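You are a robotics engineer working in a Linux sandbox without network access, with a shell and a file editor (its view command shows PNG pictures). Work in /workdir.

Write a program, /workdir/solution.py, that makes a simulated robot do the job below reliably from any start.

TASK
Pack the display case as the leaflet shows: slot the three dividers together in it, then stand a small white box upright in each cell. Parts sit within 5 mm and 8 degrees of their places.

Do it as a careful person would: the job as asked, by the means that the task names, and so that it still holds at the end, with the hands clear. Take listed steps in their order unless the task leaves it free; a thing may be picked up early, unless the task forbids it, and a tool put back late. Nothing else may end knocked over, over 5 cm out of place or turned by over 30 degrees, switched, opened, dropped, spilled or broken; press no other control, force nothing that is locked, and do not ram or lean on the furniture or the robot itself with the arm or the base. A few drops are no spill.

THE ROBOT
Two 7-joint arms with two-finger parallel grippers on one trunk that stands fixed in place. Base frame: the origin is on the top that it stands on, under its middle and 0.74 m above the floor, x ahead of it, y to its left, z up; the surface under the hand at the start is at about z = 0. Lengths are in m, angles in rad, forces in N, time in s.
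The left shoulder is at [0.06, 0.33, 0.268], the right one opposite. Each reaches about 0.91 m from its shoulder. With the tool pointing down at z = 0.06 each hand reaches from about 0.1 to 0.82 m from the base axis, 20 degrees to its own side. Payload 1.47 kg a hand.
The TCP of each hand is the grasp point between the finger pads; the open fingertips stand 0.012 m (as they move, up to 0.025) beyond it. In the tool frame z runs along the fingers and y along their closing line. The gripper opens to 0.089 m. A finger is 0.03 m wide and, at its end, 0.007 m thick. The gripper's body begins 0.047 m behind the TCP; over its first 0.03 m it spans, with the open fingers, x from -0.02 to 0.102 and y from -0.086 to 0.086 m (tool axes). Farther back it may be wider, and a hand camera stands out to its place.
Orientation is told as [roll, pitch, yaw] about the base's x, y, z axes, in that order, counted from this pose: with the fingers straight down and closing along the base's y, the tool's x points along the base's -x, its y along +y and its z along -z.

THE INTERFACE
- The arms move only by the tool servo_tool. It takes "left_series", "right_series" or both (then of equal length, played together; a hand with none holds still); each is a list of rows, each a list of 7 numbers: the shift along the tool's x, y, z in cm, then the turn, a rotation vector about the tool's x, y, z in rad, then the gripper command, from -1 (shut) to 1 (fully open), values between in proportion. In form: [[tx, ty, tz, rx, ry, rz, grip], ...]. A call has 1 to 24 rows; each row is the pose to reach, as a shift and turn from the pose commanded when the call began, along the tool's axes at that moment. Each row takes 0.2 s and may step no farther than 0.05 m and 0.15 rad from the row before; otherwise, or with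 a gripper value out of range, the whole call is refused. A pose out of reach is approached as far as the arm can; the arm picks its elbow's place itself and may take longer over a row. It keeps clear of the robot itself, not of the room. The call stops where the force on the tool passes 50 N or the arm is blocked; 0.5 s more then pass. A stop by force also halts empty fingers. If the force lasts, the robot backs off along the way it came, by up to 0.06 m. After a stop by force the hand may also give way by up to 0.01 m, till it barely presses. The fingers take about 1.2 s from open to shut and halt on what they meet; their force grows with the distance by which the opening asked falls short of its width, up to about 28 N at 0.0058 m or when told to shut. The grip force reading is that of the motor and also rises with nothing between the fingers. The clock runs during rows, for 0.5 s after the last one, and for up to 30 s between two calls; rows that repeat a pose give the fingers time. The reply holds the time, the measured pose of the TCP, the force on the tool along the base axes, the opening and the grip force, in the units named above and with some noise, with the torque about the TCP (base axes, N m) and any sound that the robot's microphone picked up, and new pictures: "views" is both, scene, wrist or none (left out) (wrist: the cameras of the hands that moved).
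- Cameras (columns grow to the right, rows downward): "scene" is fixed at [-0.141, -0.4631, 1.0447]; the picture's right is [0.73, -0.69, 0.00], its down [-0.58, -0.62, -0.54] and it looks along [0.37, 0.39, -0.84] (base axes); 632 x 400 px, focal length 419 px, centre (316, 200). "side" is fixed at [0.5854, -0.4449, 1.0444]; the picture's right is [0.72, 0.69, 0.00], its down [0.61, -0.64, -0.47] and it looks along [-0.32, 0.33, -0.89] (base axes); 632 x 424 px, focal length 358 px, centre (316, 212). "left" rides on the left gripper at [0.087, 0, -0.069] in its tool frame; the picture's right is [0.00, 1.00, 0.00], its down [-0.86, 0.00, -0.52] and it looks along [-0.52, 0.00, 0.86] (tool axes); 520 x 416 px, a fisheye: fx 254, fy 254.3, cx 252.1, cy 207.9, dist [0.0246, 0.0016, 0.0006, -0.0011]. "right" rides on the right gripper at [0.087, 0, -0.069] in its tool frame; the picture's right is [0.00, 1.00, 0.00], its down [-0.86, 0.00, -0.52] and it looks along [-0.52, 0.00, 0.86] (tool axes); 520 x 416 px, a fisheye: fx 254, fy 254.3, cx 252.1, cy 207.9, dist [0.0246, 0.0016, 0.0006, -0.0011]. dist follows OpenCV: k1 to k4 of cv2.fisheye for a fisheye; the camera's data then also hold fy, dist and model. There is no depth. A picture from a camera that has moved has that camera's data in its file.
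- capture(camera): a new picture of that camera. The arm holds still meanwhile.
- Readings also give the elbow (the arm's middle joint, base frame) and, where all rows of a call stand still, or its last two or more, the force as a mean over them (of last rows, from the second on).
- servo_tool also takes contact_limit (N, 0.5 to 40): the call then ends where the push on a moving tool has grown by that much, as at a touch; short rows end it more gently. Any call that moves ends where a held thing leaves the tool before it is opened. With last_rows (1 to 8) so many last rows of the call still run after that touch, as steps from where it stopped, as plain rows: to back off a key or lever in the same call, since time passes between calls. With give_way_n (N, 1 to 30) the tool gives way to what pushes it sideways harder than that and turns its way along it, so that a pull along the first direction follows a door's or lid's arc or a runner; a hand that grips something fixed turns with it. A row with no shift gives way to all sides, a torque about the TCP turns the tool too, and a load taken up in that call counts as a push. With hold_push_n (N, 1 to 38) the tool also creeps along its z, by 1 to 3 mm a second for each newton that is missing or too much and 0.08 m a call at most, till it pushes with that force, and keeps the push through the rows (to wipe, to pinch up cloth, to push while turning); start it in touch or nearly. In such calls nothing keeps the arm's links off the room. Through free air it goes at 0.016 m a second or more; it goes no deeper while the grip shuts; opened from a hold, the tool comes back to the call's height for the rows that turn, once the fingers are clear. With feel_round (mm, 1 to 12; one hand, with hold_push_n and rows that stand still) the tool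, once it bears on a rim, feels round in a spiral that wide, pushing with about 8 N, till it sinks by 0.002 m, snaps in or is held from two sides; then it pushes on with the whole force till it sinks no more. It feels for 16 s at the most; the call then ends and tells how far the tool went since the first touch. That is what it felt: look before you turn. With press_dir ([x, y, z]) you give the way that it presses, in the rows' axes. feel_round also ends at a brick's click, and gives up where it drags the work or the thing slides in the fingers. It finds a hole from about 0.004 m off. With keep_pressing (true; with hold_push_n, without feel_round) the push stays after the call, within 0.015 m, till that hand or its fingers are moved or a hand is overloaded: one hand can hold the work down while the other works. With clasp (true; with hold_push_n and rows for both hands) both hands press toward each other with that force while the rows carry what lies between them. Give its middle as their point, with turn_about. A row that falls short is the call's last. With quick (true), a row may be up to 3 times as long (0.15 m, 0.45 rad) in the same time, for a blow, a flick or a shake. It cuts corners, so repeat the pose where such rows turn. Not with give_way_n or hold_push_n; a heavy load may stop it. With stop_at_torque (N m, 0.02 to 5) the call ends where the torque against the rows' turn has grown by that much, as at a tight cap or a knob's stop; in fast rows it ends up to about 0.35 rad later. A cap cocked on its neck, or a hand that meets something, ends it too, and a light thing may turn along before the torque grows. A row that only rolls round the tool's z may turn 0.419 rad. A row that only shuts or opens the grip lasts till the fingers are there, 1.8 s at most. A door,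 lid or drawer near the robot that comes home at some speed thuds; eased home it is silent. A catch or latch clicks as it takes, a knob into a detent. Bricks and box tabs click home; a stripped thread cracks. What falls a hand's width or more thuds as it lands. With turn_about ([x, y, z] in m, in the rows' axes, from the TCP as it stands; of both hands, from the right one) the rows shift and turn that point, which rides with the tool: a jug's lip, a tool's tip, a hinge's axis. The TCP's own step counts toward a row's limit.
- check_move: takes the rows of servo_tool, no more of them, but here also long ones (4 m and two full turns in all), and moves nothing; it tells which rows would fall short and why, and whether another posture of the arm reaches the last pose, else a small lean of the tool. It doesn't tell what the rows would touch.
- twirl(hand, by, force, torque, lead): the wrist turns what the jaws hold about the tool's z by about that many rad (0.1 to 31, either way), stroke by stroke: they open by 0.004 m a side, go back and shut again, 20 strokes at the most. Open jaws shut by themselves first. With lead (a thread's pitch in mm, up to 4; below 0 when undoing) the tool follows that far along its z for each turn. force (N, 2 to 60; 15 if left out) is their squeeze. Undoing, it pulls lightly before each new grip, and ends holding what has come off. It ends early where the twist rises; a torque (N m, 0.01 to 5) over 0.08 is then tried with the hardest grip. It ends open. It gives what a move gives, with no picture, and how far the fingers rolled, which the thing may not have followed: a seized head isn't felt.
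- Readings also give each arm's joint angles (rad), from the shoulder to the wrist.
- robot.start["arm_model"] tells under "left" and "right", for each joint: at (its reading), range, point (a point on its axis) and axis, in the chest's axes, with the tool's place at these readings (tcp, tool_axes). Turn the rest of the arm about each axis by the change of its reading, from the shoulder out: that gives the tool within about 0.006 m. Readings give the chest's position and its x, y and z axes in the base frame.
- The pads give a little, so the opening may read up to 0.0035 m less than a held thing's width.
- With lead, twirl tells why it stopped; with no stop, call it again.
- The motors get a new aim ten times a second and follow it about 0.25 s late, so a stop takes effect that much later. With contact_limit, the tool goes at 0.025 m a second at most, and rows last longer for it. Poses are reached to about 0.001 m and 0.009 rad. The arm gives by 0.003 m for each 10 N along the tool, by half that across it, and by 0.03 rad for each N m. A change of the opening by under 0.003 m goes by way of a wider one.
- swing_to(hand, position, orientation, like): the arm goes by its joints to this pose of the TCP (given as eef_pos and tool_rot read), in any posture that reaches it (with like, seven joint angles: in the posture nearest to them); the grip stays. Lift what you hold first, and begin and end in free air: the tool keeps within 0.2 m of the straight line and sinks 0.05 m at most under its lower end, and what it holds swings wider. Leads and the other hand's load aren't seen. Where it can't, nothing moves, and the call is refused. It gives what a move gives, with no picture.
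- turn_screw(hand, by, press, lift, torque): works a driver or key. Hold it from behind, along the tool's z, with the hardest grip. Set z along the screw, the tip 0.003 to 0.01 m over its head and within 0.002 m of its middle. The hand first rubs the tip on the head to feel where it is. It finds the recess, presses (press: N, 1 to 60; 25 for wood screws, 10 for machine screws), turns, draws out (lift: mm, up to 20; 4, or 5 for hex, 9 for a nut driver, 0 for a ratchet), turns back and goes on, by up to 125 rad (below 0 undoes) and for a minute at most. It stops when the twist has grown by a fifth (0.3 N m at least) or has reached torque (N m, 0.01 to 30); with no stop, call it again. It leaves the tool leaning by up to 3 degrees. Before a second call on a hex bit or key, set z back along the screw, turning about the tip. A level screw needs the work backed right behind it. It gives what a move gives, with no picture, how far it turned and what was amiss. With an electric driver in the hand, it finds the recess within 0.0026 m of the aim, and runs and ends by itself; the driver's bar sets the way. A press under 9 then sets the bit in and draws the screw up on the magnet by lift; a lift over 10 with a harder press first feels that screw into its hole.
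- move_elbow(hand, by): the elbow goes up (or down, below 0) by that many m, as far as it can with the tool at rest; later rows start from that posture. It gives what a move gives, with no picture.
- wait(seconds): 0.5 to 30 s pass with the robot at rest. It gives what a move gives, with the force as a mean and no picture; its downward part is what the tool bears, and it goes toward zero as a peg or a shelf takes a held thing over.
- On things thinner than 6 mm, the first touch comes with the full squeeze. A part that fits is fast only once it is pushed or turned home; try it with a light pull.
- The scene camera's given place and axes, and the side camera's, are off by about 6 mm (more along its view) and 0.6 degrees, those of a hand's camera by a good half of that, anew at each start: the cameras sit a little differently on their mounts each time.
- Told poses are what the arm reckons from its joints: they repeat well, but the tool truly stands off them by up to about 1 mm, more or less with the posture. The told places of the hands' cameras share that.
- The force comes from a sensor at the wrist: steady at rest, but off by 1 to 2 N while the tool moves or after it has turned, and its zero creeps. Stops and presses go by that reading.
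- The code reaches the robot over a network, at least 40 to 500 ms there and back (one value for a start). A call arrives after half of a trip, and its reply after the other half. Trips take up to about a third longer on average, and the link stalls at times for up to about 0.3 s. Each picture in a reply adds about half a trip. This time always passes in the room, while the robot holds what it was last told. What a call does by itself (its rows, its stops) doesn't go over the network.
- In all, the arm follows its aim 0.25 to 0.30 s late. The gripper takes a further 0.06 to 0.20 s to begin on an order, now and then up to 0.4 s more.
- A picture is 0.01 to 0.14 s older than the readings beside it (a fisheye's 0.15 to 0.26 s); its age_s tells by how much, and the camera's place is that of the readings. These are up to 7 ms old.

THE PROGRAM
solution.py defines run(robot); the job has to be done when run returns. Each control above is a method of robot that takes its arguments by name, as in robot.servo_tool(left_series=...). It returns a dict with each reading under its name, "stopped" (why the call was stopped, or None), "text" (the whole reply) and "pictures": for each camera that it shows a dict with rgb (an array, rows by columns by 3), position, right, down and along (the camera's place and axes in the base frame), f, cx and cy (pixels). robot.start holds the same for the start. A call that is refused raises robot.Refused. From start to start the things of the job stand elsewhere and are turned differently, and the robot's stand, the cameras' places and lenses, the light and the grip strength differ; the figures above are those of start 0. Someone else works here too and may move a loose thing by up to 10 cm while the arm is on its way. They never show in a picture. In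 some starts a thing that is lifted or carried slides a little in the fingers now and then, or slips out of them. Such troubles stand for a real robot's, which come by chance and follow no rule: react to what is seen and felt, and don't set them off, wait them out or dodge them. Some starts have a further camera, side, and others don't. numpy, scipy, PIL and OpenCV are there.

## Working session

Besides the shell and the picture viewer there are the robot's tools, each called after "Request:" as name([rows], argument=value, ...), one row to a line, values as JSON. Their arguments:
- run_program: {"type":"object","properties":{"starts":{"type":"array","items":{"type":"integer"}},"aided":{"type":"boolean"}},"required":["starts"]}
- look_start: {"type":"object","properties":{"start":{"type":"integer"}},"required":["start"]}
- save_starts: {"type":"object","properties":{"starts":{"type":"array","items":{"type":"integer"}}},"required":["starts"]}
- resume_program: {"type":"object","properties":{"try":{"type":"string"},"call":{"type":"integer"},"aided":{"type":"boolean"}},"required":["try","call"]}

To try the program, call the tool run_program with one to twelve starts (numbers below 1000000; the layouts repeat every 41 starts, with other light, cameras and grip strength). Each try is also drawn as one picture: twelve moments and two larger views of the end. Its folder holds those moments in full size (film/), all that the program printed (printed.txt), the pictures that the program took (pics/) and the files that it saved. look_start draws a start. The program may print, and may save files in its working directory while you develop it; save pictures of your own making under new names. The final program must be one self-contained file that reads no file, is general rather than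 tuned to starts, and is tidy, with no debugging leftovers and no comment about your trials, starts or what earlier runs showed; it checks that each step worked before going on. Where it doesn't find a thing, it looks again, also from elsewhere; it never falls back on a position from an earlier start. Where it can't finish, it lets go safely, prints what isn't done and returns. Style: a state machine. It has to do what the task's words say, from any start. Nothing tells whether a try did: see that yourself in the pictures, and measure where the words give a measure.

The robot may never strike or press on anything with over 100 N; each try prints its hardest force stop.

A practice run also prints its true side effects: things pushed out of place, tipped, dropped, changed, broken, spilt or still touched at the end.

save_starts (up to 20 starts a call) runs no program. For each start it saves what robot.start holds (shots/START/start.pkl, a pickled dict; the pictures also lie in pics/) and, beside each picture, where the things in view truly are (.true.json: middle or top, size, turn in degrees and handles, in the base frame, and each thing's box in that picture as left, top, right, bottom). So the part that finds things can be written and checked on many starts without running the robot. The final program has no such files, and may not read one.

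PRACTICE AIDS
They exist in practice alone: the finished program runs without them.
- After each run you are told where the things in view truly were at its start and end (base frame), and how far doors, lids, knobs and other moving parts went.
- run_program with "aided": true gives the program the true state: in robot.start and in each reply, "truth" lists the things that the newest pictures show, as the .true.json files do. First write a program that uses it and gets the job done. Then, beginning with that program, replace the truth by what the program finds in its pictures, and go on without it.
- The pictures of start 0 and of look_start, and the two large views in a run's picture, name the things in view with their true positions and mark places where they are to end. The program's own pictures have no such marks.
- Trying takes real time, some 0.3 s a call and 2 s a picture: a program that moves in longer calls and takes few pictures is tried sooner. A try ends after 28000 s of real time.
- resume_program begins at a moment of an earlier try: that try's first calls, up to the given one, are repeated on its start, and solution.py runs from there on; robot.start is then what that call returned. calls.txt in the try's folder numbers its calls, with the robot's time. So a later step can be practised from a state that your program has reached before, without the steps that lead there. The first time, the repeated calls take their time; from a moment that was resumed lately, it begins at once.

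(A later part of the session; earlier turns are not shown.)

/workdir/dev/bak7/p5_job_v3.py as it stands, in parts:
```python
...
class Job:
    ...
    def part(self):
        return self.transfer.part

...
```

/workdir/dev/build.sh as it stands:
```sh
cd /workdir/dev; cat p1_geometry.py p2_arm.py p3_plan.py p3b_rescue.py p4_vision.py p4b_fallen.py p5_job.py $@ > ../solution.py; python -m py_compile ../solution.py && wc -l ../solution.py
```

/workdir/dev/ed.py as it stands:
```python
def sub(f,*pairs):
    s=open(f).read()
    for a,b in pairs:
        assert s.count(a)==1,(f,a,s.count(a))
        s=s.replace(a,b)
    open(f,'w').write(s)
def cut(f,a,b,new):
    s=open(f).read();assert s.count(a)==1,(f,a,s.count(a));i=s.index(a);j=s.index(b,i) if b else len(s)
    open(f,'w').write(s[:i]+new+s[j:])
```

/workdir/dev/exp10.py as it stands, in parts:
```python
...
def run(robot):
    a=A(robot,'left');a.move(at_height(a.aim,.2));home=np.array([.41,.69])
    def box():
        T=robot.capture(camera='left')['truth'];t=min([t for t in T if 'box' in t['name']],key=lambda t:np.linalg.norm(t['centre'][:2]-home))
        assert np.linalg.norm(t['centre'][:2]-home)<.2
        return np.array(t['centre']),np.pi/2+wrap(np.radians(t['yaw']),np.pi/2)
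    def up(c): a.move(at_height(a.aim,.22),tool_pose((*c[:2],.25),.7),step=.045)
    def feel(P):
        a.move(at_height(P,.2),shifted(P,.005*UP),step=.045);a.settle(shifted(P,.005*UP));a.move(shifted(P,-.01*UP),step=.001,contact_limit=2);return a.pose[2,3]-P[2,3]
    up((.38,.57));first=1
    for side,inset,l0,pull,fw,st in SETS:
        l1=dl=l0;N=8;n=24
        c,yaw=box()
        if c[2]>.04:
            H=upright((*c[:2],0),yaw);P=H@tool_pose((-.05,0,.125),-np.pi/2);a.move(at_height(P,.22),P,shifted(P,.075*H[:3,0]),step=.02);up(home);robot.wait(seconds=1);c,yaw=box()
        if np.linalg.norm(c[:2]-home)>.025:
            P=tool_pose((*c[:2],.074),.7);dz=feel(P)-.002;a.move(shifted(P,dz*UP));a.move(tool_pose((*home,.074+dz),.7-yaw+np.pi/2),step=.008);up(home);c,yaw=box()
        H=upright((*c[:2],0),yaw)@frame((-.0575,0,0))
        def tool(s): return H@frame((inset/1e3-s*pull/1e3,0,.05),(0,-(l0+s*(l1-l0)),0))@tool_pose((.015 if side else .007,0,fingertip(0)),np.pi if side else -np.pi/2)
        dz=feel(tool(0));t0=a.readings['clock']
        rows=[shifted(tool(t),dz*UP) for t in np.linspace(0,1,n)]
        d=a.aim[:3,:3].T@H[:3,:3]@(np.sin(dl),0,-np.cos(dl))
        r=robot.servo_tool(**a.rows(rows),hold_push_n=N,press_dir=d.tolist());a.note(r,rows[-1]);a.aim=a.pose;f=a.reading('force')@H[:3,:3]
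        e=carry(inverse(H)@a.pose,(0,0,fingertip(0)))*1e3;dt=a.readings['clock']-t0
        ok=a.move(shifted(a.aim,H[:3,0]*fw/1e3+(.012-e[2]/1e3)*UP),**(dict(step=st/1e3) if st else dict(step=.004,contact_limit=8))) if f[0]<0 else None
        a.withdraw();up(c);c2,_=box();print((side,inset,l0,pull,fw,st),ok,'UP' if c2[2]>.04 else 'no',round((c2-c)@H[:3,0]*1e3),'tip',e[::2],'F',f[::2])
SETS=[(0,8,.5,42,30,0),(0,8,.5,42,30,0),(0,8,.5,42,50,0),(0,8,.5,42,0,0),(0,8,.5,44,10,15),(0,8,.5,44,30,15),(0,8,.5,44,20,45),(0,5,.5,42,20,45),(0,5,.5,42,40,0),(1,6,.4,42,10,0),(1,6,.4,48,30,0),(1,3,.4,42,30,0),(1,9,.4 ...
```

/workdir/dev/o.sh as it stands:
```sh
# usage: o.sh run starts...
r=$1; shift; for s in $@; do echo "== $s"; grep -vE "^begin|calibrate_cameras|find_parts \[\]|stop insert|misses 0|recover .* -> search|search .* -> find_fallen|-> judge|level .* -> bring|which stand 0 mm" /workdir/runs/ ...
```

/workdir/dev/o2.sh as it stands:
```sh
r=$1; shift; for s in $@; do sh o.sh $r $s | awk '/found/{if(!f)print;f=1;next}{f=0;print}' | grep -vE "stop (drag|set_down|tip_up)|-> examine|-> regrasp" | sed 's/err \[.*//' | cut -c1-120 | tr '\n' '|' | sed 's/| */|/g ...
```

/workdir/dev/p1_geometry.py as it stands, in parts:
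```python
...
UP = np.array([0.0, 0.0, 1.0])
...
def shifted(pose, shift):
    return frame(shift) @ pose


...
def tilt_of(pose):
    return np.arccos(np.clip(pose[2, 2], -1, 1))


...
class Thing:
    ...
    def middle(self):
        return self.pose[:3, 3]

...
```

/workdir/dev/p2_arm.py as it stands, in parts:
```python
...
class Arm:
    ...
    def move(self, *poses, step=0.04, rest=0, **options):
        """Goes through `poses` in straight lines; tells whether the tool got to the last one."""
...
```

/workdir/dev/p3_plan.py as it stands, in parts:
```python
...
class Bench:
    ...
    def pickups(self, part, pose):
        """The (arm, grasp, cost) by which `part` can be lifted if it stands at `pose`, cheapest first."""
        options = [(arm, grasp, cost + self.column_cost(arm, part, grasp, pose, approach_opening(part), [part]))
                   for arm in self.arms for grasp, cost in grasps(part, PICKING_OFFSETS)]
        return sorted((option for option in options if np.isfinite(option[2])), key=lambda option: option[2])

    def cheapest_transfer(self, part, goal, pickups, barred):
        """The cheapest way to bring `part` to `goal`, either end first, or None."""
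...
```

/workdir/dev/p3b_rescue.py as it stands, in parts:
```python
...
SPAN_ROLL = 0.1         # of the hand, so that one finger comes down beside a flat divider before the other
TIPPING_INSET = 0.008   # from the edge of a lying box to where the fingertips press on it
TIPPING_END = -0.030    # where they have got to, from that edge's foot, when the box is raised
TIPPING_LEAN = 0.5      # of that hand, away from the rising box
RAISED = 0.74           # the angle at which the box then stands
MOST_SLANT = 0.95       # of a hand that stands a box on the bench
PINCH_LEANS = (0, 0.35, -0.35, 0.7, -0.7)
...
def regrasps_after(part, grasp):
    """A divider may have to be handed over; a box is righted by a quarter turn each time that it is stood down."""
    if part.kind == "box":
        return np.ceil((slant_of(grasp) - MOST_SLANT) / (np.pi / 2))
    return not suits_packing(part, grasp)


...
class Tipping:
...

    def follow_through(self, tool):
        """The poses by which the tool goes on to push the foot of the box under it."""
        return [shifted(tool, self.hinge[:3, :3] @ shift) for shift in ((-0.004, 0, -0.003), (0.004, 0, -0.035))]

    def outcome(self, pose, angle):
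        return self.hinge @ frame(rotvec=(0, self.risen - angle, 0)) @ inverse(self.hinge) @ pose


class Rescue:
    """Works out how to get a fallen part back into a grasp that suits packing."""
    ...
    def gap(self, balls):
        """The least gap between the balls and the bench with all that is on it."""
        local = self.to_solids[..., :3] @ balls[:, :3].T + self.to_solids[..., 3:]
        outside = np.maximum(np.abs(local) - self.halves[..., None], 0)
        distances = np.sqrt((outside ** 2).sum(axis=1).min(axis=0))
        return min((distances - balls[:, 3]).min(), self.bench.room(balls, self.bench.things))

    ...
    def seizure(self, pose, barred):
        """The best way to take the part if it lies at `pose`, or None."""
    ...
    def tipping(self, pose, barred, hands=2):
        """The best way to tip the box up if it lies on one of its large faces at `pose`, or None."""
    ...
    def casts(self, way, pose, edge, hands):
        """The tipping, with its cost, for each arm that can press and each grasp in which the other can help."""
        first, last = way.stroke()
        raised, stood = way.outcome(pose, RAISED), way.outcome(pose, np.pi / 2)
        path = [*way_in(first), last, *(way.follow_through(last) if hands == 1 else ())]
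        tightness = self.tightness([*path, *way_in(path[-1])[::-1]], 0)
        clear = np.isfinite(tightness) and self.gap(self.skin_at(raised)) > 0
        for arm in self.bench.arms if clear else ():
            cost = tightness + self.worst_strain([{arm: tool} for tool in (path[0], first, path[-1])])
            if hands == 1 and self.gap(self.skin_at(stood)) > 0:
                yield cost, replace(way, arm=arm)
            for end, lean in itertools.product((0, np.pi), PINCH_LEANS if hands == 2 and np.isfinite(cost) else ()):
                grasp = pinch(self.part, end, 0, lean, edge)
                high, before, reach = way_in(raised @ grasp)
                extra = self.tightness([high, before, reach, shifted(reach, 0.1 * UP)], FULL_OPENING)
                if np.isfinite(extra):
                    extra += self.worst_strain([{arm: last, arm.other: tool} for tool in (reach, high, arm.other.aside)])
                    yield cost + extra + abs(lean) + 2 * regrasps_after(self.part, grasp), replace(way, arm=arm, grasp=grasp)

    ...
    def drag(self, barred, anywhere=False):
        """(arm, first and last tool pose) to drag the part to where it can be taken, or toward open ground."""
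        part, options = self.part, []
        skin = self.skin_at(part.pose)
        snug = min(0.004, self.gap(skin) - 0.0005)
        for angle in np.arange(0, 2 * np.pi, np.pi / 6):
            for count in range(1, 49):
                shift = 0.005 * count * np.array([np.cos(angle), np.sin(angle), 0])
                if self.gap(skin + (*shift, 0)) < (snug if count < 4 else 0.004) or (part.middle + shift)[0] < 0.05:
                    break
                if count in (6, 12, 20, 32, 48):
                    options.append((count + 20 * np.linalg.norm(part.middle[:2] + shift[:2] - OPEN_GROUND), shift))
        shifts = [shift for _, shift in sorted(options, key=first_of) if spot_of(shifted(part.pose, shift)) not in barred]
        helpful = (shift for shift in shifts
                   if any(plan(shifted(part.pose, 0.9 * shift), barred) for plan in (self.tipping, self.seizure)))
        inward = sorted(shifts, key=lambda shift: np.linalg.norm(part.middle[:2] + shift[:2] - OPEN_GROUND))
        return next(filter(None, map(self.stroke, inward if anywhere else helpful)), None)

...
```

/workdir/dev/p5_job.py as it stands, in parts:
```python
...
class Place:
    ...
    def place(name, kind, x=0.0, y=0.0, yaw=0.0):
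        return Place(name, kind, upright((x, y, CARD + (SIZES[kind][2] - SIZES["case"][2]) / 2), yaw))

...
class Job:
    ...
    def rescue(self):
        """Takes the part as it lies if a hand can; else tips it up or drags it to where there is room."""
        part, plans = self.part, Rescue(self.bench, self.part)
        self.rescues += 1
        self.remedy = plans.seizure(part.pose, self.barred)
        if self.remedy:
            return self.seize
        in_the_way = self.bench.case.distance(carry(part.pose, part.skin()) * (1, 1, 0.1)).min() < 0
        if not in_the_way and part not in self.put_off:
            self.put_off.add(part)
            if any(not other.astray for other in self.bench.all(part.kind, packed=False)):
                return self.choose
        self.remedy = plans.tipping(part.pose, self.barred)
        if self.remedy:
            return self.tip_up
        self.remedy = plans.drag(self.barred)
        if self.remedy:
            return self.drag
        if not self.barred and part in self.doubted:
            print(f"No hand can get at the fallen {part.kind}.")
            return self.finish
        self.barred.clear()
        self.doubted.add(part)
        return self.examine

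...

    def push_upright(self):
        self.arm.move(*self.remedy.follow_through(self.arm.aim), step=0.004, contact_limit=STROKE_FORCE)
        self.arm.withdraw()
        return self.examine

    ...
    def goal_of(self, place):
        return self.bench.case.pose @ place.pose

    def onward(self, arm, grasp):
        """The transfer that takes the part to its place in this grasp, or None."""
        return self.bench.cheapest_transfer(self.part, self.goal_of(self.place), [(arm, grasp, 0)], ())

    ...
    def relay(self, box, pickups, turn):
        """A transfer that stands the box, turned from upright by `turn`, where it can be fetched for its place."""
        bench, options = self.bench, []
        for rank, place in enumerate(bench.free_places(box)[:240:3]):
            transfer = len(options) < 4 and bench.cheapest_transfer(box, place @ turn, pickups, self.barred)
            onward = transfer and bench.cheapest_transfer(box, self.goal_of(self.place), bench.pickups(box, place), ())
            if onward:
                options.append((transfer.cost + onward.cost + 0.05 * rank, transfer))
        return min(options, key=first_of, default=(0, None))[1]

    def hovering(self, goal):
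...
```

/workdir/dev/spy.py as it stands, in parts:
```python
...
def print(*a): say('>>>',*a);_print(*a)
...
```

Request:
resume_program(try="019_start122", call=127, aided=true)

```text
start 122: the program ran to its end; ended at 698 s after 208 calls; force stops 0; side effects: none; picture: runs/032_start122/film.png
truly, at the start (base frame, m): short divider middle [0.134, 0.571, 0.052], turned -60.0 degrees; long divider middle [0.187, 0.603, 0.052], turned -60.0 degrees; long divider middle [0.241, 0.634, 0.052], turned -60.0 degrees; small white box middle [0.176, 0.048, 0.058], turned 119.0 degrees; small white box middle [0.262, -0.143, 0.058], turned 143.0 degrees; small white box middle [0.291, 0.031, 0.058], turned -85.0 degrees; small white box middle [0.476, 0.041, 0.058], turned -69.0 degrees; small white box middle [0.444, 0.202, 0.058], turned 117.0 degrees; small white box middle [0.392, -0.162, 0.058], turned 119.0 degrees; divider stand middle [0.187, 0.603, 0.015], turned -60.0 degrees; display case middle [0.285, 0.25, 0.04], turned -90.0 degrees; leaflet middle [0.62, 0.356, 0.133], turned -87.0 degrees
truly, at the end (base frame, m): short divider middle [0.134, 0.571, 0.052], turned -60.0 degrees; long divider middle [0.187, 0.603, 0.052], turned -60.0 degrees; long divider middle [0.241, 0.634, 0.052], turned -60.0 degrees; small white box middle [0.412, 0.702, 0.025], turned -178.0 degrees; small white box middle [0.262, -0.143, 0.058], turned 143.0 degrees; small white box middle [0.291, 0.031, 0.058], turned -85.0 degrees; small white box middle [0.476, 0.041, 0.058], turned -69.0 degrees; small white box middle [0.444, 0.202, 0.058], turned 117.0 degrees; small white box middle [0.392, -0.162, 0.058], turned 119.0 degrees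; masking tape middle [0.62, 0.82, 0.013], turned -90.0 degrees; divider stand middle [0.187, 0.603, 0.015], turned -60.0 degrees; leaflet middle [0.62, 0.356, 0.133], turned -87.0 degrees
(9, 5, 1, 0) no 2 [-38.9   2.6] [-0.3 13. ]
(9, 5, 1, 0) no -1 [-43.4   3.9] [0.2 0.4]
(9, 5, 1, 15) no 4 [-30.6   7.4] [-0.1  0.3]
(9, 5, 2, 0) no -118 [-26.3  51. ] [ 3.6 11.2]
(9, 5, 2, 15) UP -47 [-25.7   2.2] [-2.2  6.1] [-0.3  9.6]
(6, 5, 1, 10) no 0 [-34.7   2.4] [-1.6  8.1]
(6, 5, 2, 10) no 12 [-30.    2.2] [-1.4  3.3] [ 2.5 10.1]
(12, 5, 1, 10) no 9 [-36.7  13.1] [-0.5  0.3]
(12, 5, 2, 10) no 7 [-27.1   2.1] [-1.4  5.2] [-0.9  9.6]
(9, 7, 1, 10) no 11 [-30.4   2.2] [-3.5 12.5]
(9, 7, 2, 10) no 4 [-21.4   2.2] [-0.2  0.6] [ 8.  15.9]
(9, 4, 2, 10) no 3 [-33.3   3. ] [-0.7  3.5] [-0.2  0.2]
(9, 5, 3, 10) no 16 [-25.6   2.4] [-0.7  4.4] [0.1 0.9] [ 3.8 11.6]
(15, 5, 2, 10) no 7 [-25.9   2.1] [-1.8  6.4] [-2.3  8.7]
```

```bash
cd /workdir/dev && python - <<'EOF'
from ed import *
cut('exp10.py','print((side,inset',None,"""print((inset,pull,fw,st),'' if ok else 'STOP','UP' if c2[2]>.04 else 'no',round((c2-c)@H[:3,0]*1e3),round(c2[2]*1e3,1),e[::2].round(),f[::2],end=';')
SETS=[(0,i,.5,p,fw,st) for i,p in((8,43),(11,47),(5,40)) for fw,st in((10,45),(20,45),(30,49),(20,22),(0,45),(0,0),(-10,0))]
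""")
EOF
cat p1_geometry.py p2_arm.py exp10.py > ../solution.py
```

```text
(no output)
```

Request:
resume_program(try="019_start122", call=127, aided=true)

```text
start 122: the program ran to its end; ended at 1131 s after 439 calls; force stops 2, the hardest at 56 N; side effects: none; picture: runs/033_start122/film.png
truly, at the start (base frame, m): short divider middle [0.134, 0.571, 0.052], turned -60.0 degrees; long divider middle [0.187, 0.603, 0.052], turned -60.0 degrees; long divider middle [0.241, 0.634, 0.052], turned -60.0 degrees; small white box middle [0.176, 0.048, 0.058], turned 119.0 degrees; small white box middle [0.262, -0.143, 0.058], turned 143.0 degrees; small white box middle [0.291, 0.031, 0.058], turned -85.0 degrees; small white box middle [0.476, 0.041, 0.058], turned -69.0 degrees; small white box middle [0.444, 0.202, 0.058], turned 117.0 degrees; small white box middle [0.392, -0.162, 0.058], turned 119.0 degrees; divider stand middle [0.187, 0.603, 0.015], turned -60.0 degrees; display case middle [0.285, 0.25, 0.04], turned -90.0 degrees; leaflet middle [0.62, 0.356, 0.133], turned -87.0 degrees
truly, at the end (base frame, m): short divider middle [0.134, 0.571, 0.052], turned -60.0 degrees; long divider middle [0.187, 0.603, 0.052], turned -60.0 degrees; long divider middle [0.241, 0.634, 0.052], turned -60.0 degrees; small white box middle [0.414, 0.699, 0.024], turned 177.0 degrees; small white box middle [0.262, -0.143, 0.058], turned 143.0 degrees; small white box middle [0.291, 0.031, 0.058], turned -85.0 degrees; small white box middle [0.476, 0.041, 0.058], turned -69.0 degrees; small white box middle [0.444, 0.202, 0.058], turned 117.0 degrees; small white box middle [0.392, -0.162, 0.058], turned 119.0 degrees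; divider stand middle [0.187, 0.603, 0.015], turned -60.0 degrees; masking tape middle [0.62, 0.82, 0.013], turned -90.0 degrees; leaflet middle [0.62, 0.356, 0.133], turned -87.0 degrees
(8, 43, 10, 45)  UP -33 58.0 [-25.  46.] [-1.8  6.5];(8, 43, 20, 45) STOP no -123 25.0 [-19.  51.] [ 4.4 14.1];(8, 43, 30, 49)  UP -10 58.0 [-24.  47.] [-2.4  6.4];(8, 43, 20, 22)  UP -30 58.0 [-24.  46.] [-2.5  7.1];(8, 43, 0, 45)  UP -49 58.0 [-24.  47.] [-1.8  7. ];(8, 43, 0, 0)  UP -45 58.0 [-24.  47.] [-2.9  8.2];(8, 43, -10, 0)  UP -57 58.0 [-25.  46.] [-2.   6.3];(11, 47, 10, 45)  no 32 25.0 [-26.  49.] [-1.9  7.7];(11, 47, 20, 45)  UP -21 58.0 [-26.  48.] [-2.2  6.9];(11, 47, 30, 49)  UP -12 58.0 [-26.  48.] [-1.5  7. ];(11, 47, 20, 22) STOP no -1 24.0 [-26.  49.] [-1.9  6.9];(11, 47, 0, 45) STOP no 3 24.0 [-26.  48.] [-2.1  7.1];(11, 47, 0, 0) STOP no -4 24.0 [-26.  46.] [-2.6  9. ];(11, 47, -10, 0) STOP no -17 24.0 [-25.  45.] [-1.9  8.6];(5, 40, 10, 45)  no 38 24.0 [-24.  43.] [-2.   6.8];(5, 40, 20, 45)  UP -26 58.0 [-23.  43.] [-2.9  7. ];(5, 40, 30, 49)  UP -15 58.0 [-24.  43.] [-2.3  6.6];(5, 40, 20, 22)  UP -22 58.0 [-25.  42.] [-3.   7.1];(5, 40, 0, 45)  UP -51 58.0 [-24.  44.] [-2.6  6.1];(5, 40, 0, 0)  UP -51 58.0 [-24.  43.] [-2.3  6.7];(5, 40, -10, 0)  no 7 24.0 [-25.  43.] [-2.6  7.6];
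```

```bash
cd /workdir/dev && cat > e8.py <<'EOF'
from ed import *
f='p3b_rescue.py'
sub(f,("TIPPING_INSET = 0.008","TIPPING_INSET = 0.007"),("TIPPING_END = -0.030","TIPPING_END = -0.034"),
("RAISED = 0.74           # the angle at which the box then stands\n","RAISED = 0.78           # the angle at which the box then stands\nFOLLOW_THROUGH = 0.034  # by which the fingertips go down from there to push its foot under it\n"),
("*(way.follow_through(last) if hands == 1 else ())]","shifted(last, -FOLLOW_THROUGH * UP * (hands == 1))]"),
("                if self.gap(skin + (*shift, 0)) < (snug if count < 4 else 0.004) or (part.middle + shift)[0] < 0.05:\n",
 "                toward_the_edge = shift[0] < -0.001 and part.middle[0] + shift[0] < 0.05\n                if toward_the_edge or self.gap(skin + (*shift, 0)) < (snug if count < 4 else max(snug, 0.001)):\n"),
("to drag the part to where it can be taken, or toward open ground.","to drag the part to where it can be taken, or just toward open ground."))
cut(f,"    def follow_through(","    def outcome(","")
f='p5_job.py'
cut(f,"        self.remedy = plans.tipping(part.pose, self.barred)","        if not self.barred and part",'''        self.remedy = (plans.tipping(part.pose, self.barred) or plans.drag(self.barred)
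                       or plans.tipping(part.pose, self.barred, hands=1) or plans.drag(self.barred, anywhere=True))
        if self.remedy:
            return self.tip_up if isinstance(self.remedy, Tipping) else self.drag
''')
sub(f,("""    def push_upright(self):
        self.arm.move(*self.remedy.follow_through(self.arm.aim), step""","""    def push_upright(self):
        \"\"\"With no second hand in reach: pushes the foot of the raised box under it.\"\"\"
        self.arm.move(shifted(self.arm.aim, -FOLLOW_THROUGH * UP), step"""),
("""            onward = transfer and bench.cheapest_transfer(box, self.goal_of(self.place), bench.pickups(box, place), ())
            if onward:
                options.append((transfer.cost + onward.cost + 0.05 * rank, transfer))
        return min(options, key=first_of, default=(0, None))[1]
""","""            sequel = transfer and self.sequel(box, place @ turn)
            if sequel:
                options.append((transfer.cost + sequel.cost + 0.05 * rank, transfer))
        return min(options, key=first_of, default=(0, None))[1]

    def sequel(self, box, pose):
        \"\"\"How a box that stands at `pose` gets to its place, or at least nearer to upright; or None.\"\"\"
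        quarter_turns = round(tilt_of(pose) / (np.pi / 2))
        if not quarter_turns:
            return self.bench.cheapest_transfer(box, self.goal_of(self.place), self.bench.pickups(box, pose), ())
        way = Rescue(self.bench, box).seizure(pose, ())
        return way if way and regrasps_after(box, way.grasp) < quarter_turns else None
"""),("where it can be fetched for its place.","where it can be fetched again."))
EOF
python e8.py; sh build.sh spy.py
```

```text
2574 ../solution.py
```

Request:
run_program(starts=[42,49,68,96,92,94,63,102,47,87,98,106], aided=true)

```text
start 42: the program ran to its end; ended at 784 s after 502 calls; force stops 0; side effects: none; picture: runs/034_start42/film.png
truly, at the start (base frame, m): short divider middle [0.246, 0.586, 0.052], turned -103.0 degrees; long divider middle [0.306, 0.573, 0.052], turned -103.0 degrees; long divider middle [0.366, 0.559, 0.052], turned -103.0 degrees; small white box middle [0.162, 0.007, 0.058], turned -18.0 degrees; small white box middle [0.107, -0.162, 0.058], turned 16.0 degrees; small white box middle [0.325, -0.009, 0.058], turned -70.0 degrees; small white box middle [0.319, -0.225, 0.058], turned 82.0 degrees; small white box middle [0.442, 0.128, 0.058], turned -85.0 degrees; small white box middle [0.435, -0.09, 0.058], turned -70.0 degrees; leaflet middle [0.605, 0.224, 0.133], turned -92.0 degrees; display case middle [0.285, 0.25, 0.04], turned -90.0 degrees; divider stand middle [0.306, 0.573, 0.015], turned -103.0 degrees
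truly, at the end (base frame, m): short divider middle [0.286, 0.25, 0.047], turned -180.0 degrees; long divider middle [0.315, 0.25, 0.047], turned -90.0 degrees; long divider middle [0.257, 0.25, 0.047], turned 90.0 degrees; small white box middle [0.342, 0.311, 0.061], turned -90.0 degrees; small white box middle [0.342, 0.189, 0.061], turned 90.0 degrees; small white box middle [0.228, 0.189, 0.061], turned -90.0 degrees; small white box middle [0.285, 0.19, 0.061], turned 90.0 degrees; small white box middle [0.228, 0.312, 0.061], turned -90.0 degrees; small white box middle [0.285, 0.312, 0.061], turned -90.0 degrees
The case is packed.

start 49: the program ran to its end; ended at 868 s after 557 calls; force stops 0; side effects: none; picture: runs/034_start49/film.png
truly, at the start (base frame, m): short divider middle [0.273, 0.572, 0.052], turned -88.0 degrees; long divider middle [0.335, 0.574, 0.052], turned -88.0 degrees; long divider middle [0.397, 0.576, 0.052], turned -88.0 degrees; small white box middle [0.444, 0.197, 0.058], turned 100.0 degrees; small white box middle [0.16, -0.197, 0.058], turned 41.0 degrees; small white box middle [0.333, 0.011, 0.058], turned -95.0 degrees; small white box middle [0.162, -0.018, 0.058], turned -121.0 degrees; small white box middle [0.437, 0.068, 0.058], turned 178.0 degrees; small white box middle [0.624, -0.121, 0.058], turned 8.0 degrees; leaflet middle [0.623, 0.237, 0.133], turned -88.0 degrees; divider stand middle [0.335, 0.574, 0.015], turned -88.0 degrees; display case middle [0.285, 0.25, 0.04], turned -90.0 degrees
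truly, at the end (base frame, m): short divider middle [0.286, 0.25, 0.047], turned -180.0 degrees; long divider middle [0.314, 0.25, 0.047], turned -90.0 degrees; long divider middle [0.257, 0.25, 0.047], turned 90.0 degrees; small white box middle [0.341, 0.19, 0.061], turned 90.0 degrees; small white box middle [0.228, 0.312, 0.061], turned -90.0 degrees; small white box middle [0.285, 0.312, 0.061], turned 90.0 degrees; small white box middle [0.342, 0.311, 0.061], turned -90.0 degrees; small white box middle [0.228, 0.191, 0.061], turned -90.0 degrees; small white box middle [0.284, 0.191, 0.061], turned 90.0 degrees
Setback: the short divider is not in the fingers, which stand 0 mm apart
The case is packed.

start 68: the program ran to its end; ended at 810 s after 487 calls; force stops 0; side effects: none; picture: runs/034_start68/film.png
truly, at the start (base frame, m): short divider middle [0.335, 0.198, 0.052], turned -102.0 degrees; long divider middle [0.395, 0.185, 0.052], turned -102.0 degrees; long divider middle [0.456, 0.173, 0.052], turned -102.0 degrees; small white box middle [0.121, -0.448, 0.058], turned -156.0 degrees; small white box middle [0.146, -0.642, 0.058], turned 9.0 degrees; small white box middle [0.295, -0.383, 0.058], turned 9.0 degrees; small white box middle [0.302, -0.551, 0.058], turned -88.0 degrees; small white box middle [0.442, -0.303, 0.058], turned 57.0 degrees; small white box middle [0.473, -0.457, 0.058], turned -56.0 degrees; leaflet middle [0.619, -0.127, 0.133], turned -89.0 degrees; display case middle [0.285, -0.15, 0.04], turned -90.0 degrees; divider stand middle [0.395, 0.185, 0.015], turned -102.0 degrees
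truly, at the end (base frame, m): short divider middle [0.285, -0.15, 0.047], turned -180.0 degrees; long divider middle [0.313, -0.15, 0.047], turned -90.0 degrees; long divider middle [0.256, -0.15, 0.047], turned -89.0 degrees; small white box middle [0.286, -0.209, 0.061], turned -90.0 degrees; small white box middle [0.228, -0.21, 0.061], turned -90.0 degrees; small white box middle [0.228, -0.089, 0.061], turned 90.0 degrees; small white box middle [0.286, -0.09, 0.061], turned 91.0 degrees; small white box middle [0.342, -0.087, 0.061], turned 90.0 degrees; small white box middle [0.343, -0.211, 0.061], turned -90.0 degrees
The case is packed.

start 96: the program ran to its end; ended at 761 s after 497 calls; force stops 0; side effects: none; picture: runs/034_start96/film.png
truly, at the start (base frame, m): short divider middle [0.197, 0.463, 0.052], turned -117.0 degrees; long divider middle [0.252, 0.435, 0.052], turned -117.0 degrees; long divider middle [0.307, 0.406, 0.052], turned -117.0 degrees; small white box middle [0.11, -0.121, 0.058], turned 77.0 degrees; small white box middle [0.255, -0.374, 0.058], turned -99.0 degrees; small white box middle [0.3, -0.161, 0.058], turned 45.0 degrees; small white box middle [0.349, -0.309, 0.058], turned 75.0 degrees; small white box middle [0.441, -0.103, 0.058], turned -94.0 degrees; small white box middle [0.449, -0.308, 0.058], turned 96.0 degrees; leaflet middle [0.616, 0.156, 0.133], turned -86.0 degrees; display case middle [0.285, 0.1, 0.04], turned -90.0 degrees; divider stand middle [0.252, 0.435, 0.015], turned -117.0 degrees; marker pen middle [0.62, -0.47, 0.009], turned -25.0 degrees
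truly, at the end (base frame, m): short divider middle [0.285, 0.1, 0.047], turned 180.0 degrees; long divider middle [0.256, 0.1, 0.047], turned 90.0 degrees; long divider middle [0.314, 0.1, 0.047], turned 90.0 degrees; small white box middle [0.342, 0.039, 0.061], turned 90.0 degrees; small white box middle [0.285, 0.037, 0.061], turned -90.0 degrees; small white box middle [0.229, 0.04, 0.061], turned 90.0 degrees; small white box middle [0.287, 0.162, 0.061], turned -90.0 degrees; small white box middle [0.228, 0.162, 0.061], turned -90.0 degrees; small white box middle [0.342, 0.162, 0.061], turned -90.0 degrees
The case is packed.

start 92: the program ran to its end; ended at 791 s after 464 calls; force stops 0; side effects: none; picture: runs/034_start92/film.png
truly, at the start (base frame, m): short divider middle [0.32, 0.506, 0.052], turned -119.0 degrees; long divider middle [0.374, 0.476, 0.052], turned -119.0 degrees; long divider middle [0.428, 0.445, 0.052], turned -119.0 degrees; small white box middle [0.475, -0.106, 0.058], turned -25.0 degrees; small white box middle [0.279, -0.058, 0.058], turned -141.0 degrees; small white box middle [0.466, 0.087, 0.058], turned -97.0 degrees; small white box middle [0.307, -0.294, 0.058], turned -13.0 degrees; small white box middle [0.067, -0.153, 0.058], turned 78.0 degrees; small white box middle [0.489, -0.293, 0.058], turned 119.0 degrees; leaflet middle [0.616, 0.19, 0.133], turned -88.0 degrees; display case middle [0.285, 0.15, 0.04], turned -90.0 degrees; divider stand middle [0.374, 0.476, 0.015], turned -119.0 degrees
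truly, at the end (base frame, m): short divider middle [0.285, 0.151, 0.047], turned -180.0 degrees; long divider middle [0.314, 0.151, 0.047], turned 90.0 degrees; long divider middle [0.256, 0.151, 0.047], turned 90.0 degrees; small white box middle [0.228, 0.09, 0.061], turned 90.0 degrees; small white box middle [0.343, 0.212, 0.061], turned -90.0 degrees; small white box middle [0.228, 0.212, 0.061], turned -90.0 degrees; small white box middle [0.285, 0.212, 0.061], turned 90.0 degrees; small white box middle [0.286, 0.09, 0.061], turned 90.0 degrees; small white box middle [0.343, 0.09, 0.061], turned -90.0 degrees
The case is packed.

start 94: the program ran to its end; ended at 901 s after 557 calls; force stops 0; side effects: none; picture: runs/034_start94/film.png
truly, at the start (base frame, m): short divider middle [0.171, 0.501, 0.052], turned -58.0 degrees; long divider middle [0.223, 0.534, 0.052], turned -58.0 degrees; long divider middle [0.276, 0.567, 0.052], turned -58.0 degrees; small white box middle [0.194, -0.015, 0.058], turned -122.0 degrees; small white box middle [0.057, -0.19, 0.058], turned 99.0 degrees; small white box middle [0.441, 0.128, 0.058], turned -118.0 degrees; small white box middle [0.312, -0.271, 0.058], turned -75.0 degrees; small white box middle [0.449, -0.04, 0.058], turned 165.0 degrees; small white box middle [0.448, -0.184, 0.058], turned -88.0 degrees; leaflet middle [0.612, 0.281, 0.133], turned -91.0 degrees; display case middle [0.285, 0.25, 0.04], turned -90.0 degrees; divider stand middle [0.223, 0.534, 0.015], turned -58.0 degrees
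truly, at the end (base frame, m): short divider middle [0.285, 0.25, 0.047], turned -180.0 degrees; long divider middle [0.313, 0.25, 0.047], turned -90.0 degrees; long divider middle [0.257, 0.25, 0.047], turned -90.0 degrees; small white box middle [0.342, 0.311, 0.061], turned -90.0 degrees; small white box middle [0.284, 0.188, 0.061], turned 90.0 degrees; small white box middle [0.228, 0.311, 0.061], turned 90.0 degrees; small white box middle [0.229, 0.189, 0.061], turned 90.0 degrees; small white box middle [0.286, 0.312, 0.061], turned -90.0 degrees; small white box middle [0.343, 0.189, 0.061], turned 90.0 degrees
Setback: the box is not in the fingers, which stand 0 mm apart
The case is packed.

start 63: the program ran to its end; ended at 1040 s after 699 calls; force stops 0; side effects: none; picture: runs/034_start63/film.png
truly, at the start (base frame, m): short divider middle [0.229, 0.377, 0.052], turned -63.0 degrees; long divider middle [0.285, 0.405, 0.052], turned -63.0 degrees; long divider middle [0.34, 0.434, 0.052], turned -63.0 degrees; small white box middle [0.354, -0.014, 0.058], turned 86.0 degrees; small white box middle [0.206, -0.301, 0.058], turned -50.0 degrees; small white box middle [0.275, -0.154, 0.058], turned 40.0 degrees; small white box middle [0.471, -0.335, 0.058], turned -146.0 degrees; small white box middle [0.449, -0.189, 0.058], turned -74.0 degrees; small white box middle [0.043, -0.158, 0.058], turned -170.0 degrees; leaflet middle [0.532, 0.116, 0.133], turned -89.0 degrees; display case middle [0.185, 0.1, 0.04], turned -90.0 degrees; divider stand middle [0.285, 0.405, 0.015], turned -63.0 degrees; marker pen middle [0.52, -0.47, 0.009], turned -25.0 degrees
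truly, at the end (base frame, m): short divider middle [0.185, 0.101, 0.047], turned 0.0 degrees; long divider middle [0.156, 0.102, 0.047], turned -90.0 degrees; long divider middle [0.213, 0.102, 0.047], turned -90.0 degrees; small white box middle [0.128, 0.041, 0.061], turned 90.0 degrees; small white box middle [0.184, 0.04, 0.061], turned 90.0 degrees; small white box middle [0.185, 0.162, 0.061], turned 90.0 degrees; small white box middle [0.128, 0.163, 0.061], turned -90.0 degrees; small white box middle [0.242, 0.163, 0.061], turned 90.0 degrees; small white box middle [0.242, 0.04, 0.061], turned -90.0 degrees
Setback: the short divider does not go in
Setback: the box is not in the fingers, which stand 0 mm apart
The case is packed.

start 102: the program ran to its end; ended at 928 s after 503 calls; force stops 0; side effects: none; picture: runs/034_start102/film.png
truly, at the start (base frame, m): short divider middle [0.182, 0.538, 0.052], turned -76.0 degrees; long divider middle [0.242, 0.553, 0.052], turned -76.0 degrees; long divider middle [0.303, 0.568, 0.052], turned -76.0 degrees; small white box middle [0.177, 0.038, 0.058], turned -145.0 degrees; small white box middle [0.107, -0.133, 0.058], turned 56.0 degrees; small white box middle [0.338, -0.004, 0.058], turned -95.0 degrees; small white box middle [0.306, -0.195, 0.058], turned -119.0 degrees; small white box middle [0.49, -0.012, 0.058], turned -16.0 degrees; small white box middle [0.437, -0.212, 0.058], turned 68.0 degrees; leaflet middle [0.555, 0.302, 0.133], turned -81.0 degrees; divider stand middle [0.242, 0.553, 0.015], turned -76.0 degrees; display case middle [0.285, 0.25, 0.04], turned -90.0 degrees
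truly, at the end (base frame, m): short divider middle [0.286, 0.251, 0.047], turned 180.0 degrees; long divider middle [0.314, 0.251, 0.047], turned -90.0 degrees; long divider middle [0.257, 0.25, 0.047], turned 90.0 degrees; small white box middle [0.229, 0.311, 0.061], turned 90.0 degrees; small white box middle [0.342, 0.311, 0.061], turned 90.0 degrees; small white box middle [0.228, 0.191, 0.061], turned -90.0 degrees; small white box middle [0.342, 0.19, 0.061], turned -90.0 degrees; small white box middle [0.284, 0.311, 0.061], turned -91.0 degrees; small white box middle [0.286, 0.191, 0.061], turned 92.0 degrees
The case is packed.

start 47: the program ran to its end; ended at 1017 s after 668 calls; force stops 0; side effects: none; picture: runs/034_start47/film.png
truly, at the start (base frame, m): short divider middle [0.19, 0.313, 0.052], turned -85.0 degrees; long divider middle [0.252, 0.318, 0.052], turned -85.0 degrees; long divider middle [0.314, 0.323, 0.052], turned -85.0 degrees; small white box middle [0.095, -0.203, 0.058], turned 167.0 degrees; small white box middle [0.227, -0.455, 0.058], turned 94.0 degrees; small white box middle [0.213, -0.275, 0.058], turned -93.0 degrees; small white box middle [0.393, -0.444, 0.058], turned 97.0 degrees; small white box middle [0.448, -0.156, 0.058], turned 34.0 degrees; small white box middle [0.379, -0.295, 0.058], turned -78.0 degrees; display case middle [0.285, -0.05, 0.04], turned -90.0 degrees; leaflet middle [0.619, -0.03, 0.133], turned -90.0 degrees
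truly, at the end (base frame, m): short divider middle [0.285, -0.049, 0.047], turned 0.0 degrees; long divider middle [0.256, -0.049, 0.047], turned -89.0 degrees; long divider middle [0.313, -0.049, 0.047], turned -90.0 degrees; small white box middle [0.287, -0.11, 0.061], turned -90.0 degrees; small white box middle [0.229, -0.11, 0.061], turned -90.0 degrees; small white box middle [0.286, 0.012, 0.061], turned -90.0 degrees; small white box middle [0.228, 0.012, 0.061], turned -90.0 degrees; small white box middle [0.342, 0.01, 0.061], turned 90.0 degrees; small white box middle [0.343, -0.11, 0.061], turned 90.0 degrees
Setback: the top of the short divider is 8 mm off its height
Setback: the box has slid in the fingers
The case is packed.

start 87: the program ran to its end; ended at 870 s after 475 calls; force stops 0; side effects: none; picture: runs/034_start87/film.png
truly, at the start (base frame, m): short divider middle [0.186, 0.147, 0.052], turned -112.0 degrees; long divider middle [0.244, 0.124, 0.052], turned -112.0 degrees; long divider middle [0.301, 0.101, 0.052], turned -112.0 degrees; small white box middle [0.177, -0.437, 0.058], turned -172.0 degrees; small white box middle [0.111, -0.753, 0.058], turned -154.0 degrees; small white box middle [0.483, -0.748, 0.058], turned -76.0 degrees; small white box middle [0.396, -0.577, 0.058], turned -38.0 degrees; small white box middle [0.454, -0.264, 0.058], turned 29.0 degrees; small white box middle [0.215, -0.543, 0.058], turned 31.0 degrees; leaflet middle [0.629, -0.2, 0.133], turned -90.0 degrees; display case middle [0.285, -0.25, 0.04], turned -90.0 degrees; divider stand middle [0.244, 0.124, 0.015], turned -112.0 degrees
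truly, at the end (base frame, m): short divider middle [0.286, -0.25, 0.047], turned -180.0 degrees; long divider middle [0.315, -0.25, 0.047], turned -90.0 degrees; long divider middle [0.258, -0.25, 0.047], turned -90.0 degrees; small white box middle [0.228, -0.309, 0.061], turned -90.0 degrees; small white box middle [0.228, -0.187, 0.061], turned 91.0 degrees; small white box middle [0.286, -0.311, 0.061], turned 90.0 degrees; small white box middle [0.286, -0.187, 0.061], turned 90.0 degrees; small white box middle [0.343, -0.188, 0.061], turned 90.0 degrees; small white box middle [0.342, -0.31, 0.061], turned 90.0 degrees
The case is packed.

start 98: the program ran to its end; ended at 931 s after 587 calls; force stops 0; side effects: none; picture: runs/034_start98/film.png
truly, at the start (base frame, m): short divider middle [0.245, 0.557, 0.052], turned -86.0 degrees; long divider middle [0.307, 0.561, 0.052], turned -86.0 degrees; long divider middle [0.369, 0.564, 0.052], turned -86.0 degrees; small white box middle [0.15, -0.134, 0.058], turned -94.0 degrees; small white box middle [0.283, -0.187, 0.058], turned -119.0 degrees; small white box middle [0.45, 0.292, 0.058], turned -104.0 degrees; small white box middle [0.297, -0.034, 0.058], turned -174.0 degrees; small white box middle [0.423, -0.109, 0.058], turned -92.0 degrees; small white box middle [0.525, -0.101, 0.058], turned -103.0 degrees; display case middle [0.285, 0.25, 0.04], turned -90.0 degrees; divider stand middle [0.307, 0.561, 0.015], turned -86.0 degrees; leaflet middle [0.633, 0.224, 0.133], turned -90.0 degrees
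truly, at the end (base frame, m): short divider middle [0.285, 0.25, 0.047], turned 180.0 degrees; long divider middle [0.313, 0.25, 0.047], turned -90.0 degrees; long divider middle [0.256, 0.25, 0.047], turned 90.0 degrees; small white box middle [0.342, 0.312, 0.061], turned -89.0 degrees; small white box middle [0.286, 0.191, 0.061], turned -90.0 degrees; small white box middle [0.227, 0.31, 0.061], turned -90.0 degrees; small white box middle [0.284, 0.312, 0.061], turned -90.0 degrees; small white box middle [0.228, 0.19, 0.061], turned -90.0 degrees; small white box middle [0.342, 0.19, 0.061], turned -90.0 degrees
Setback: the box is not in the fingers, which stand 0 mm apart
Setback: the box is not in the fingers, which stand 0 mm apart
The case is packed.

start 106: the program ran to its end; ended at 1376 s after 746 calls; force stops 0; side effects: none; picture: runs/034_start106/film.png
truly, at the start (base frame, m): short divider middle [0.258, 0.35, 0.052], turned -116.0 degrees; long divider middle [0.314, 0.323, 0.052], turned -116.0 degrees; long divider middle [0.37, 0.296, 0.052], turned -116.0 degrees; small white box middle [0.103, -0.209, 0.058], turned 13.0 degrees; small white box middle [0.214, -0.485, 0.058], turned 57.0 degrees; small white box middle [0.3, -0.249, 0.058], turned 156.0 degrees; small white box middle [0.351, -0.425, 0.058], turned -90.0 degrees; small white box middle [0.438, -0.251, 0.058], turned -125.0 degrees; small white box middle [0.514, -0.408, 0.058], turned 35.0 degrees; leaflet middle [0.611, 0.038, 0.133], turned -91.0 degrees; display case middle [0.285, 0.0, 0.04], turned -90.0 degrees; marker pen middle [0.62, -0.57, 0.009], turned -25.0 degrees
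truly, at the end (base frame, m): short divider middle [0.285, 0.0, 0.047], turned -180.0 degrees; long divider middle [0.314, 0.0, 0.047], turned 90.0 degrees; long divider middle [0.256, 0.0, 0.047], turned -90.0 degrees; small white box middle [0.283, 0.06, 0.061], turned -90.0 degrees; small white box middle [0.228, -0.06, 0.061], turned -90.0 degrees; small white box middle [0.285, -0.061, 0.061], turned 91.0 degrees; small white box middle [0.229, 0.062, 0.061], turned 90.0 degrees; small white box middle [0.343, -0.06, 0.061], turned -89.0 degrees; small white box middle [0.343, 0.063, 0.061], turned 91.0 degrees
Setback: the short divider is not in the fingers, which stand 0 mm apart
Setback: the box is not in the fingers, which stand 0 mm apart
Setback: the box is not in the fingers, which stand 0 mm apart
The case is packed.
```

```bash
cd /workdir/dev; sh o2.sh 034 63 47 98 106 49 94 | sed 's/|[0-9]* #/|#/g;s/small white //g;s/|check:[^|]*//g;s/choose the \([a-z ]*\) cost[^|]*/\1/g'; grep -h "real s" ../runs/034_*/out.txt | tr '\n' ' '; grep -c "miss " ../runs/034_*/out.txt | cut -d_ -f2 | tr '\n' ' '
```

```text
== 63|#17 short divider left|miss [0. 0.] 45.6|miss [ 0. -2.5] 45.7|miss [0. 2.5] 46.1|miss [ 0. -5.] 75.4|hold #28 0.93 [-0.1 -0.1 -6.6 6. -0. ]|miss [0. 5.] 73.7|miss [-2.5 0. ] 44.6|hold #30 0.86 [ 1.1 -0.3 -12.3 5.9 -0.1]|miss [-2.5 -2.5] 43.4|hold #31 0.90 [ 1.2 0.1 -12.2 7.4 0.2]|miss [-2.5 2.5] 45.4|>>> Setback: the short divider does not go in|#31 recover left -> remeasure_case|#35 regrasp left -> show|found short divider 0.56 [326. 27. 300.] tilt 16 |corrected [4.6 0.3 0.1] [ 0. -0.2 -0.3] |#37 show left -> level|hold #39 0.95 [0. 0. 0. 0. 0.]|#41 far long divider left|#48 near long divider left|hold #54 0.92 [-0.9 0.1 -2.3 -2.9 -0.1]|#55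 far left box right|#61 far right box left|#67 near left box right|hold #71 0.91 [ 0.5 0. -19.6 0.4 0. ]|#73 near right box right|#79 middle left box right|#85 middle right box right|stop lift row 3 (right hand): the held thing left the tool; [ 207.2 -303.4 148.3] F [0.0, 0.1, -0.2]|found box 1.01 [ 209. -301. 58.] tilt 0 |#95 middle right box right|#103 inspect right -> finish|>>> The case is packed.|#103 finish right -> None|real s 1506 cpu 106|
== 47|#17 short divider left|#17 short divider left|#17 short divider left|#17 short divider left|#17 short divider left|hold #21 0.71 [0. 0. 0. 0. 0.]|hold #22 0.67 [ 2.6 0.2 10.7 -3.3 -0. ]|hold #23 0.57 [ 2.6 0.2 10.7 -3.3 -0. ]|hold #24 0.51 [ 2.6 0.2 10.7 -3.3 -0. ]|miss [0. 0.] 60.2|hold #25 0.78 [ 6. 1.1 -0.5 -7.3 -0. ]|>>> Setback: the top of the short divider is 8 mm off its height|found short divider 0.53 [267. -52. 73.] tilt 21 |#32 rescue seize right first 0 cost 0.3 slant 0.0 at [ 5.9 0. 42.1] suits True|#32 seize right -> lift_out|#32 regrasp right -> show|found short divider 0.59 [328. -30. 299.] tilt 19 |corrected [ 2.2 0. -0.7] [ 0. -1.3 -0. ] |#34 show right -> level|#38 far long divider left|#45 near long divider left|#52 far left box right|miss [0. 0.] 76.3|#59 press misses 1|#59 far right box right|hold #64 0.73 [0. 0. 0. 0. 0.]|hold #65 0.73 [0. 0. 0. 0. 0.]|#65 near left box right|#71 near right box right|#77 middle left box right|#83 middle right box right|hold #87 0.33 [0. 0. 0. 0. 0.]|>>> Setback: the box has slid in the fingers|#87 regrasp cost 0.0 slant 0.40 tilt 0.0 [ 340. -320.]|found box 0.84 [ 383. -312. 57.] tilt 2 |#91 middle right box right|hold #96 0.74 [0. 0. 0. 0. 0.]|#99 inspect right -> finish|>>> The case is packed.|#99 finish right -> None|real s 1440 cpu 111|
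== 98|#16 short divider left|#23 far long divider left|hold #28 0.86 [ 1.2 0. -2.9 4.3 -0.1]|#30 near long divider left|#37 far left box left|#43 far right box right|#49 near left box left|#55 near right box right|#61 middle left box left|#67 middle right box right|stop bring row 10 (right hand): the held thing left the tool [283.6 123.2 259.5] F [-0.3, 0.5, -0.6]|HEARD thud|found box 0.97 [283. -26. 57.] tilt 1 |#78 middle right box right|stop lift row 3 (right hand): the held thing left the tool; [283.7 -26. 146.2] F [0.1, 0.0, -0.1]|found box 1.04 [282. -25. 56.] tilt 1 |#88 middle right box right|hold #94 0.75 [0. 0. 0. 0. 0.]|#96 inspect right -> finish|>>> The case is packed.|#96 finish right -> None|real s 1256 cpu 102|
== 106|#17 short divider left|HEARD thud|stop recover row 1 (left hand): the held thing left the tool; [-186.1 -706.9 419.8] F [0.7, 0.8, -0.5]|found short divider 0.44 [284. -1. 49.] tilt 2 |#29 revisit right -> press|#29 far long divider left|hold #35 0.91 [ 1. 0. -2. 1.9 0. ]|#36 near long divider left|#43 far left box right|#49 far right box right|hold #54 0.63 [0. 0. 0. 0. 0.]|hold #55 0.63 [0. 0. 0. 0. 0.]|#55 near left box right|stop bring row 10 (right hand): the held thing left the tool [260.8 -83.8 260. ] F [-0.1, 0.2, 0.1]|HEARD thud|found box 1.03 [ 271. -258. 24.] tilt 88 |#66 rescue choose |#66 near left box right|#72 near right box right|hold #77 0.73 [0. 0. 0. 0. 0.]|hold #78 0.74 [0. 0. 0. 0. 0.]|#78 middle left box left|found box 1.08 [ 270. -257. 25.] tilt 89 |#88 rescue tip_up ('right', 170, 0.01, 'two')|F -2.4 6.6|#88 tip_up right -> catch|#88 catch left -> lift_out|#88 regrasp cost 0.2 slant 0.35 tilt 1.6 [ 340. -280.]|found box 0.92 [ 341. -280. 57.] tilt 90 |#92 rescue seize right first 0 cost 0.6 slant 0.7 at [54.5 0. 17.7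] suits False|#92 seize right -> lift_out|#92 regrasp cost 0.0 slant 0.87 tilt 0.0 [ 340. -320.]|found box 0.80 [ 341. -319. 58.] tilt 0 |#96 middle right box right|stop bring row 7 (right hand): the held thing left the tool; [ 300.3 -133.5 260.2] F [-0.1, -0.3, -0.2]|HEARD thud|found box 0.96 [ 335. -289. 56.] tilt 1 |#107 middle right box right|#115 inspect right -> finish|>>> The case is packed.|#115 finish right -> None|real s 1785 cpu 158|
== 49|#16 short divider left|found short divider 0.44 [285. 249. 47.] tilt 3 |#29 revisit right -> press|#29 far long divider left|#36 near long divider left|hold #41 0.92 [ 1.4 0. -3.4 3.1 0. ]|#43 far left box left|hold #48 0.86 [-0.3 0. -7.4 0.3 -0.1]|#49 far right box left|#55 near left box left|hold #59 0.92 [-0.1 0.1 -7. -0. -0.2]|#61 near right box right|#68 press misses 1|#68 middle left box left|hold #73 0.87 [-0.5 0.1 -4.8 -0.3 -0.2]|#74 middle right box right|#82 inspect right -> finish|>>> The case is packed.|#82 finish right -> None|real s 1216 cpu 89|
== 94|#16 short divider left|#23 far long divider left|#30 near long divider left|#37 far left box left|#43 far right box right|#49 near left box left|#55 near right box right|refused swing_to it found no way there; nothing moved|#61 middle left box left|stop recover row 1 (left hand): the held thing left the tool; [-186. -706. 420.3] F [-0.3, 0.2, 0.0]|found box 1.06 [431. -48. 58.] tilt 0 |#72 middle left box left|hold #77 0.84 [-0. 0.2 -5.2 0.2 -0.2]|#78 middle right box right|#86 inspect right -> finish|>>> The case is packed.|#86 finish right -> None|real s 1195 cpu 73|
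real s 1182 cpu 58 real s 1785 cpu 158 real s 1056 cpu 66 real s 1440 cpu 111 real s 1216 cpu 89 real s 1506 cpu 106 real s 1114 cpu 75 real s 1112 cpu 62 real s 1041 cpu 62 real s 1195 cpu 73 real s 1044 cpu 70 real s 1256 cpu 102 start102/out.txt:0 start106/out.txt:0 start42/out.txt:0 start47/out.txt:2 start49/out.txt:0 start63/out.txt:8 start68/out.txt:0 start87/out.txt:0 start92/out.txt:0 start94/out.txt:0 start96/out.txt:0 start98/out.txt:0 
```

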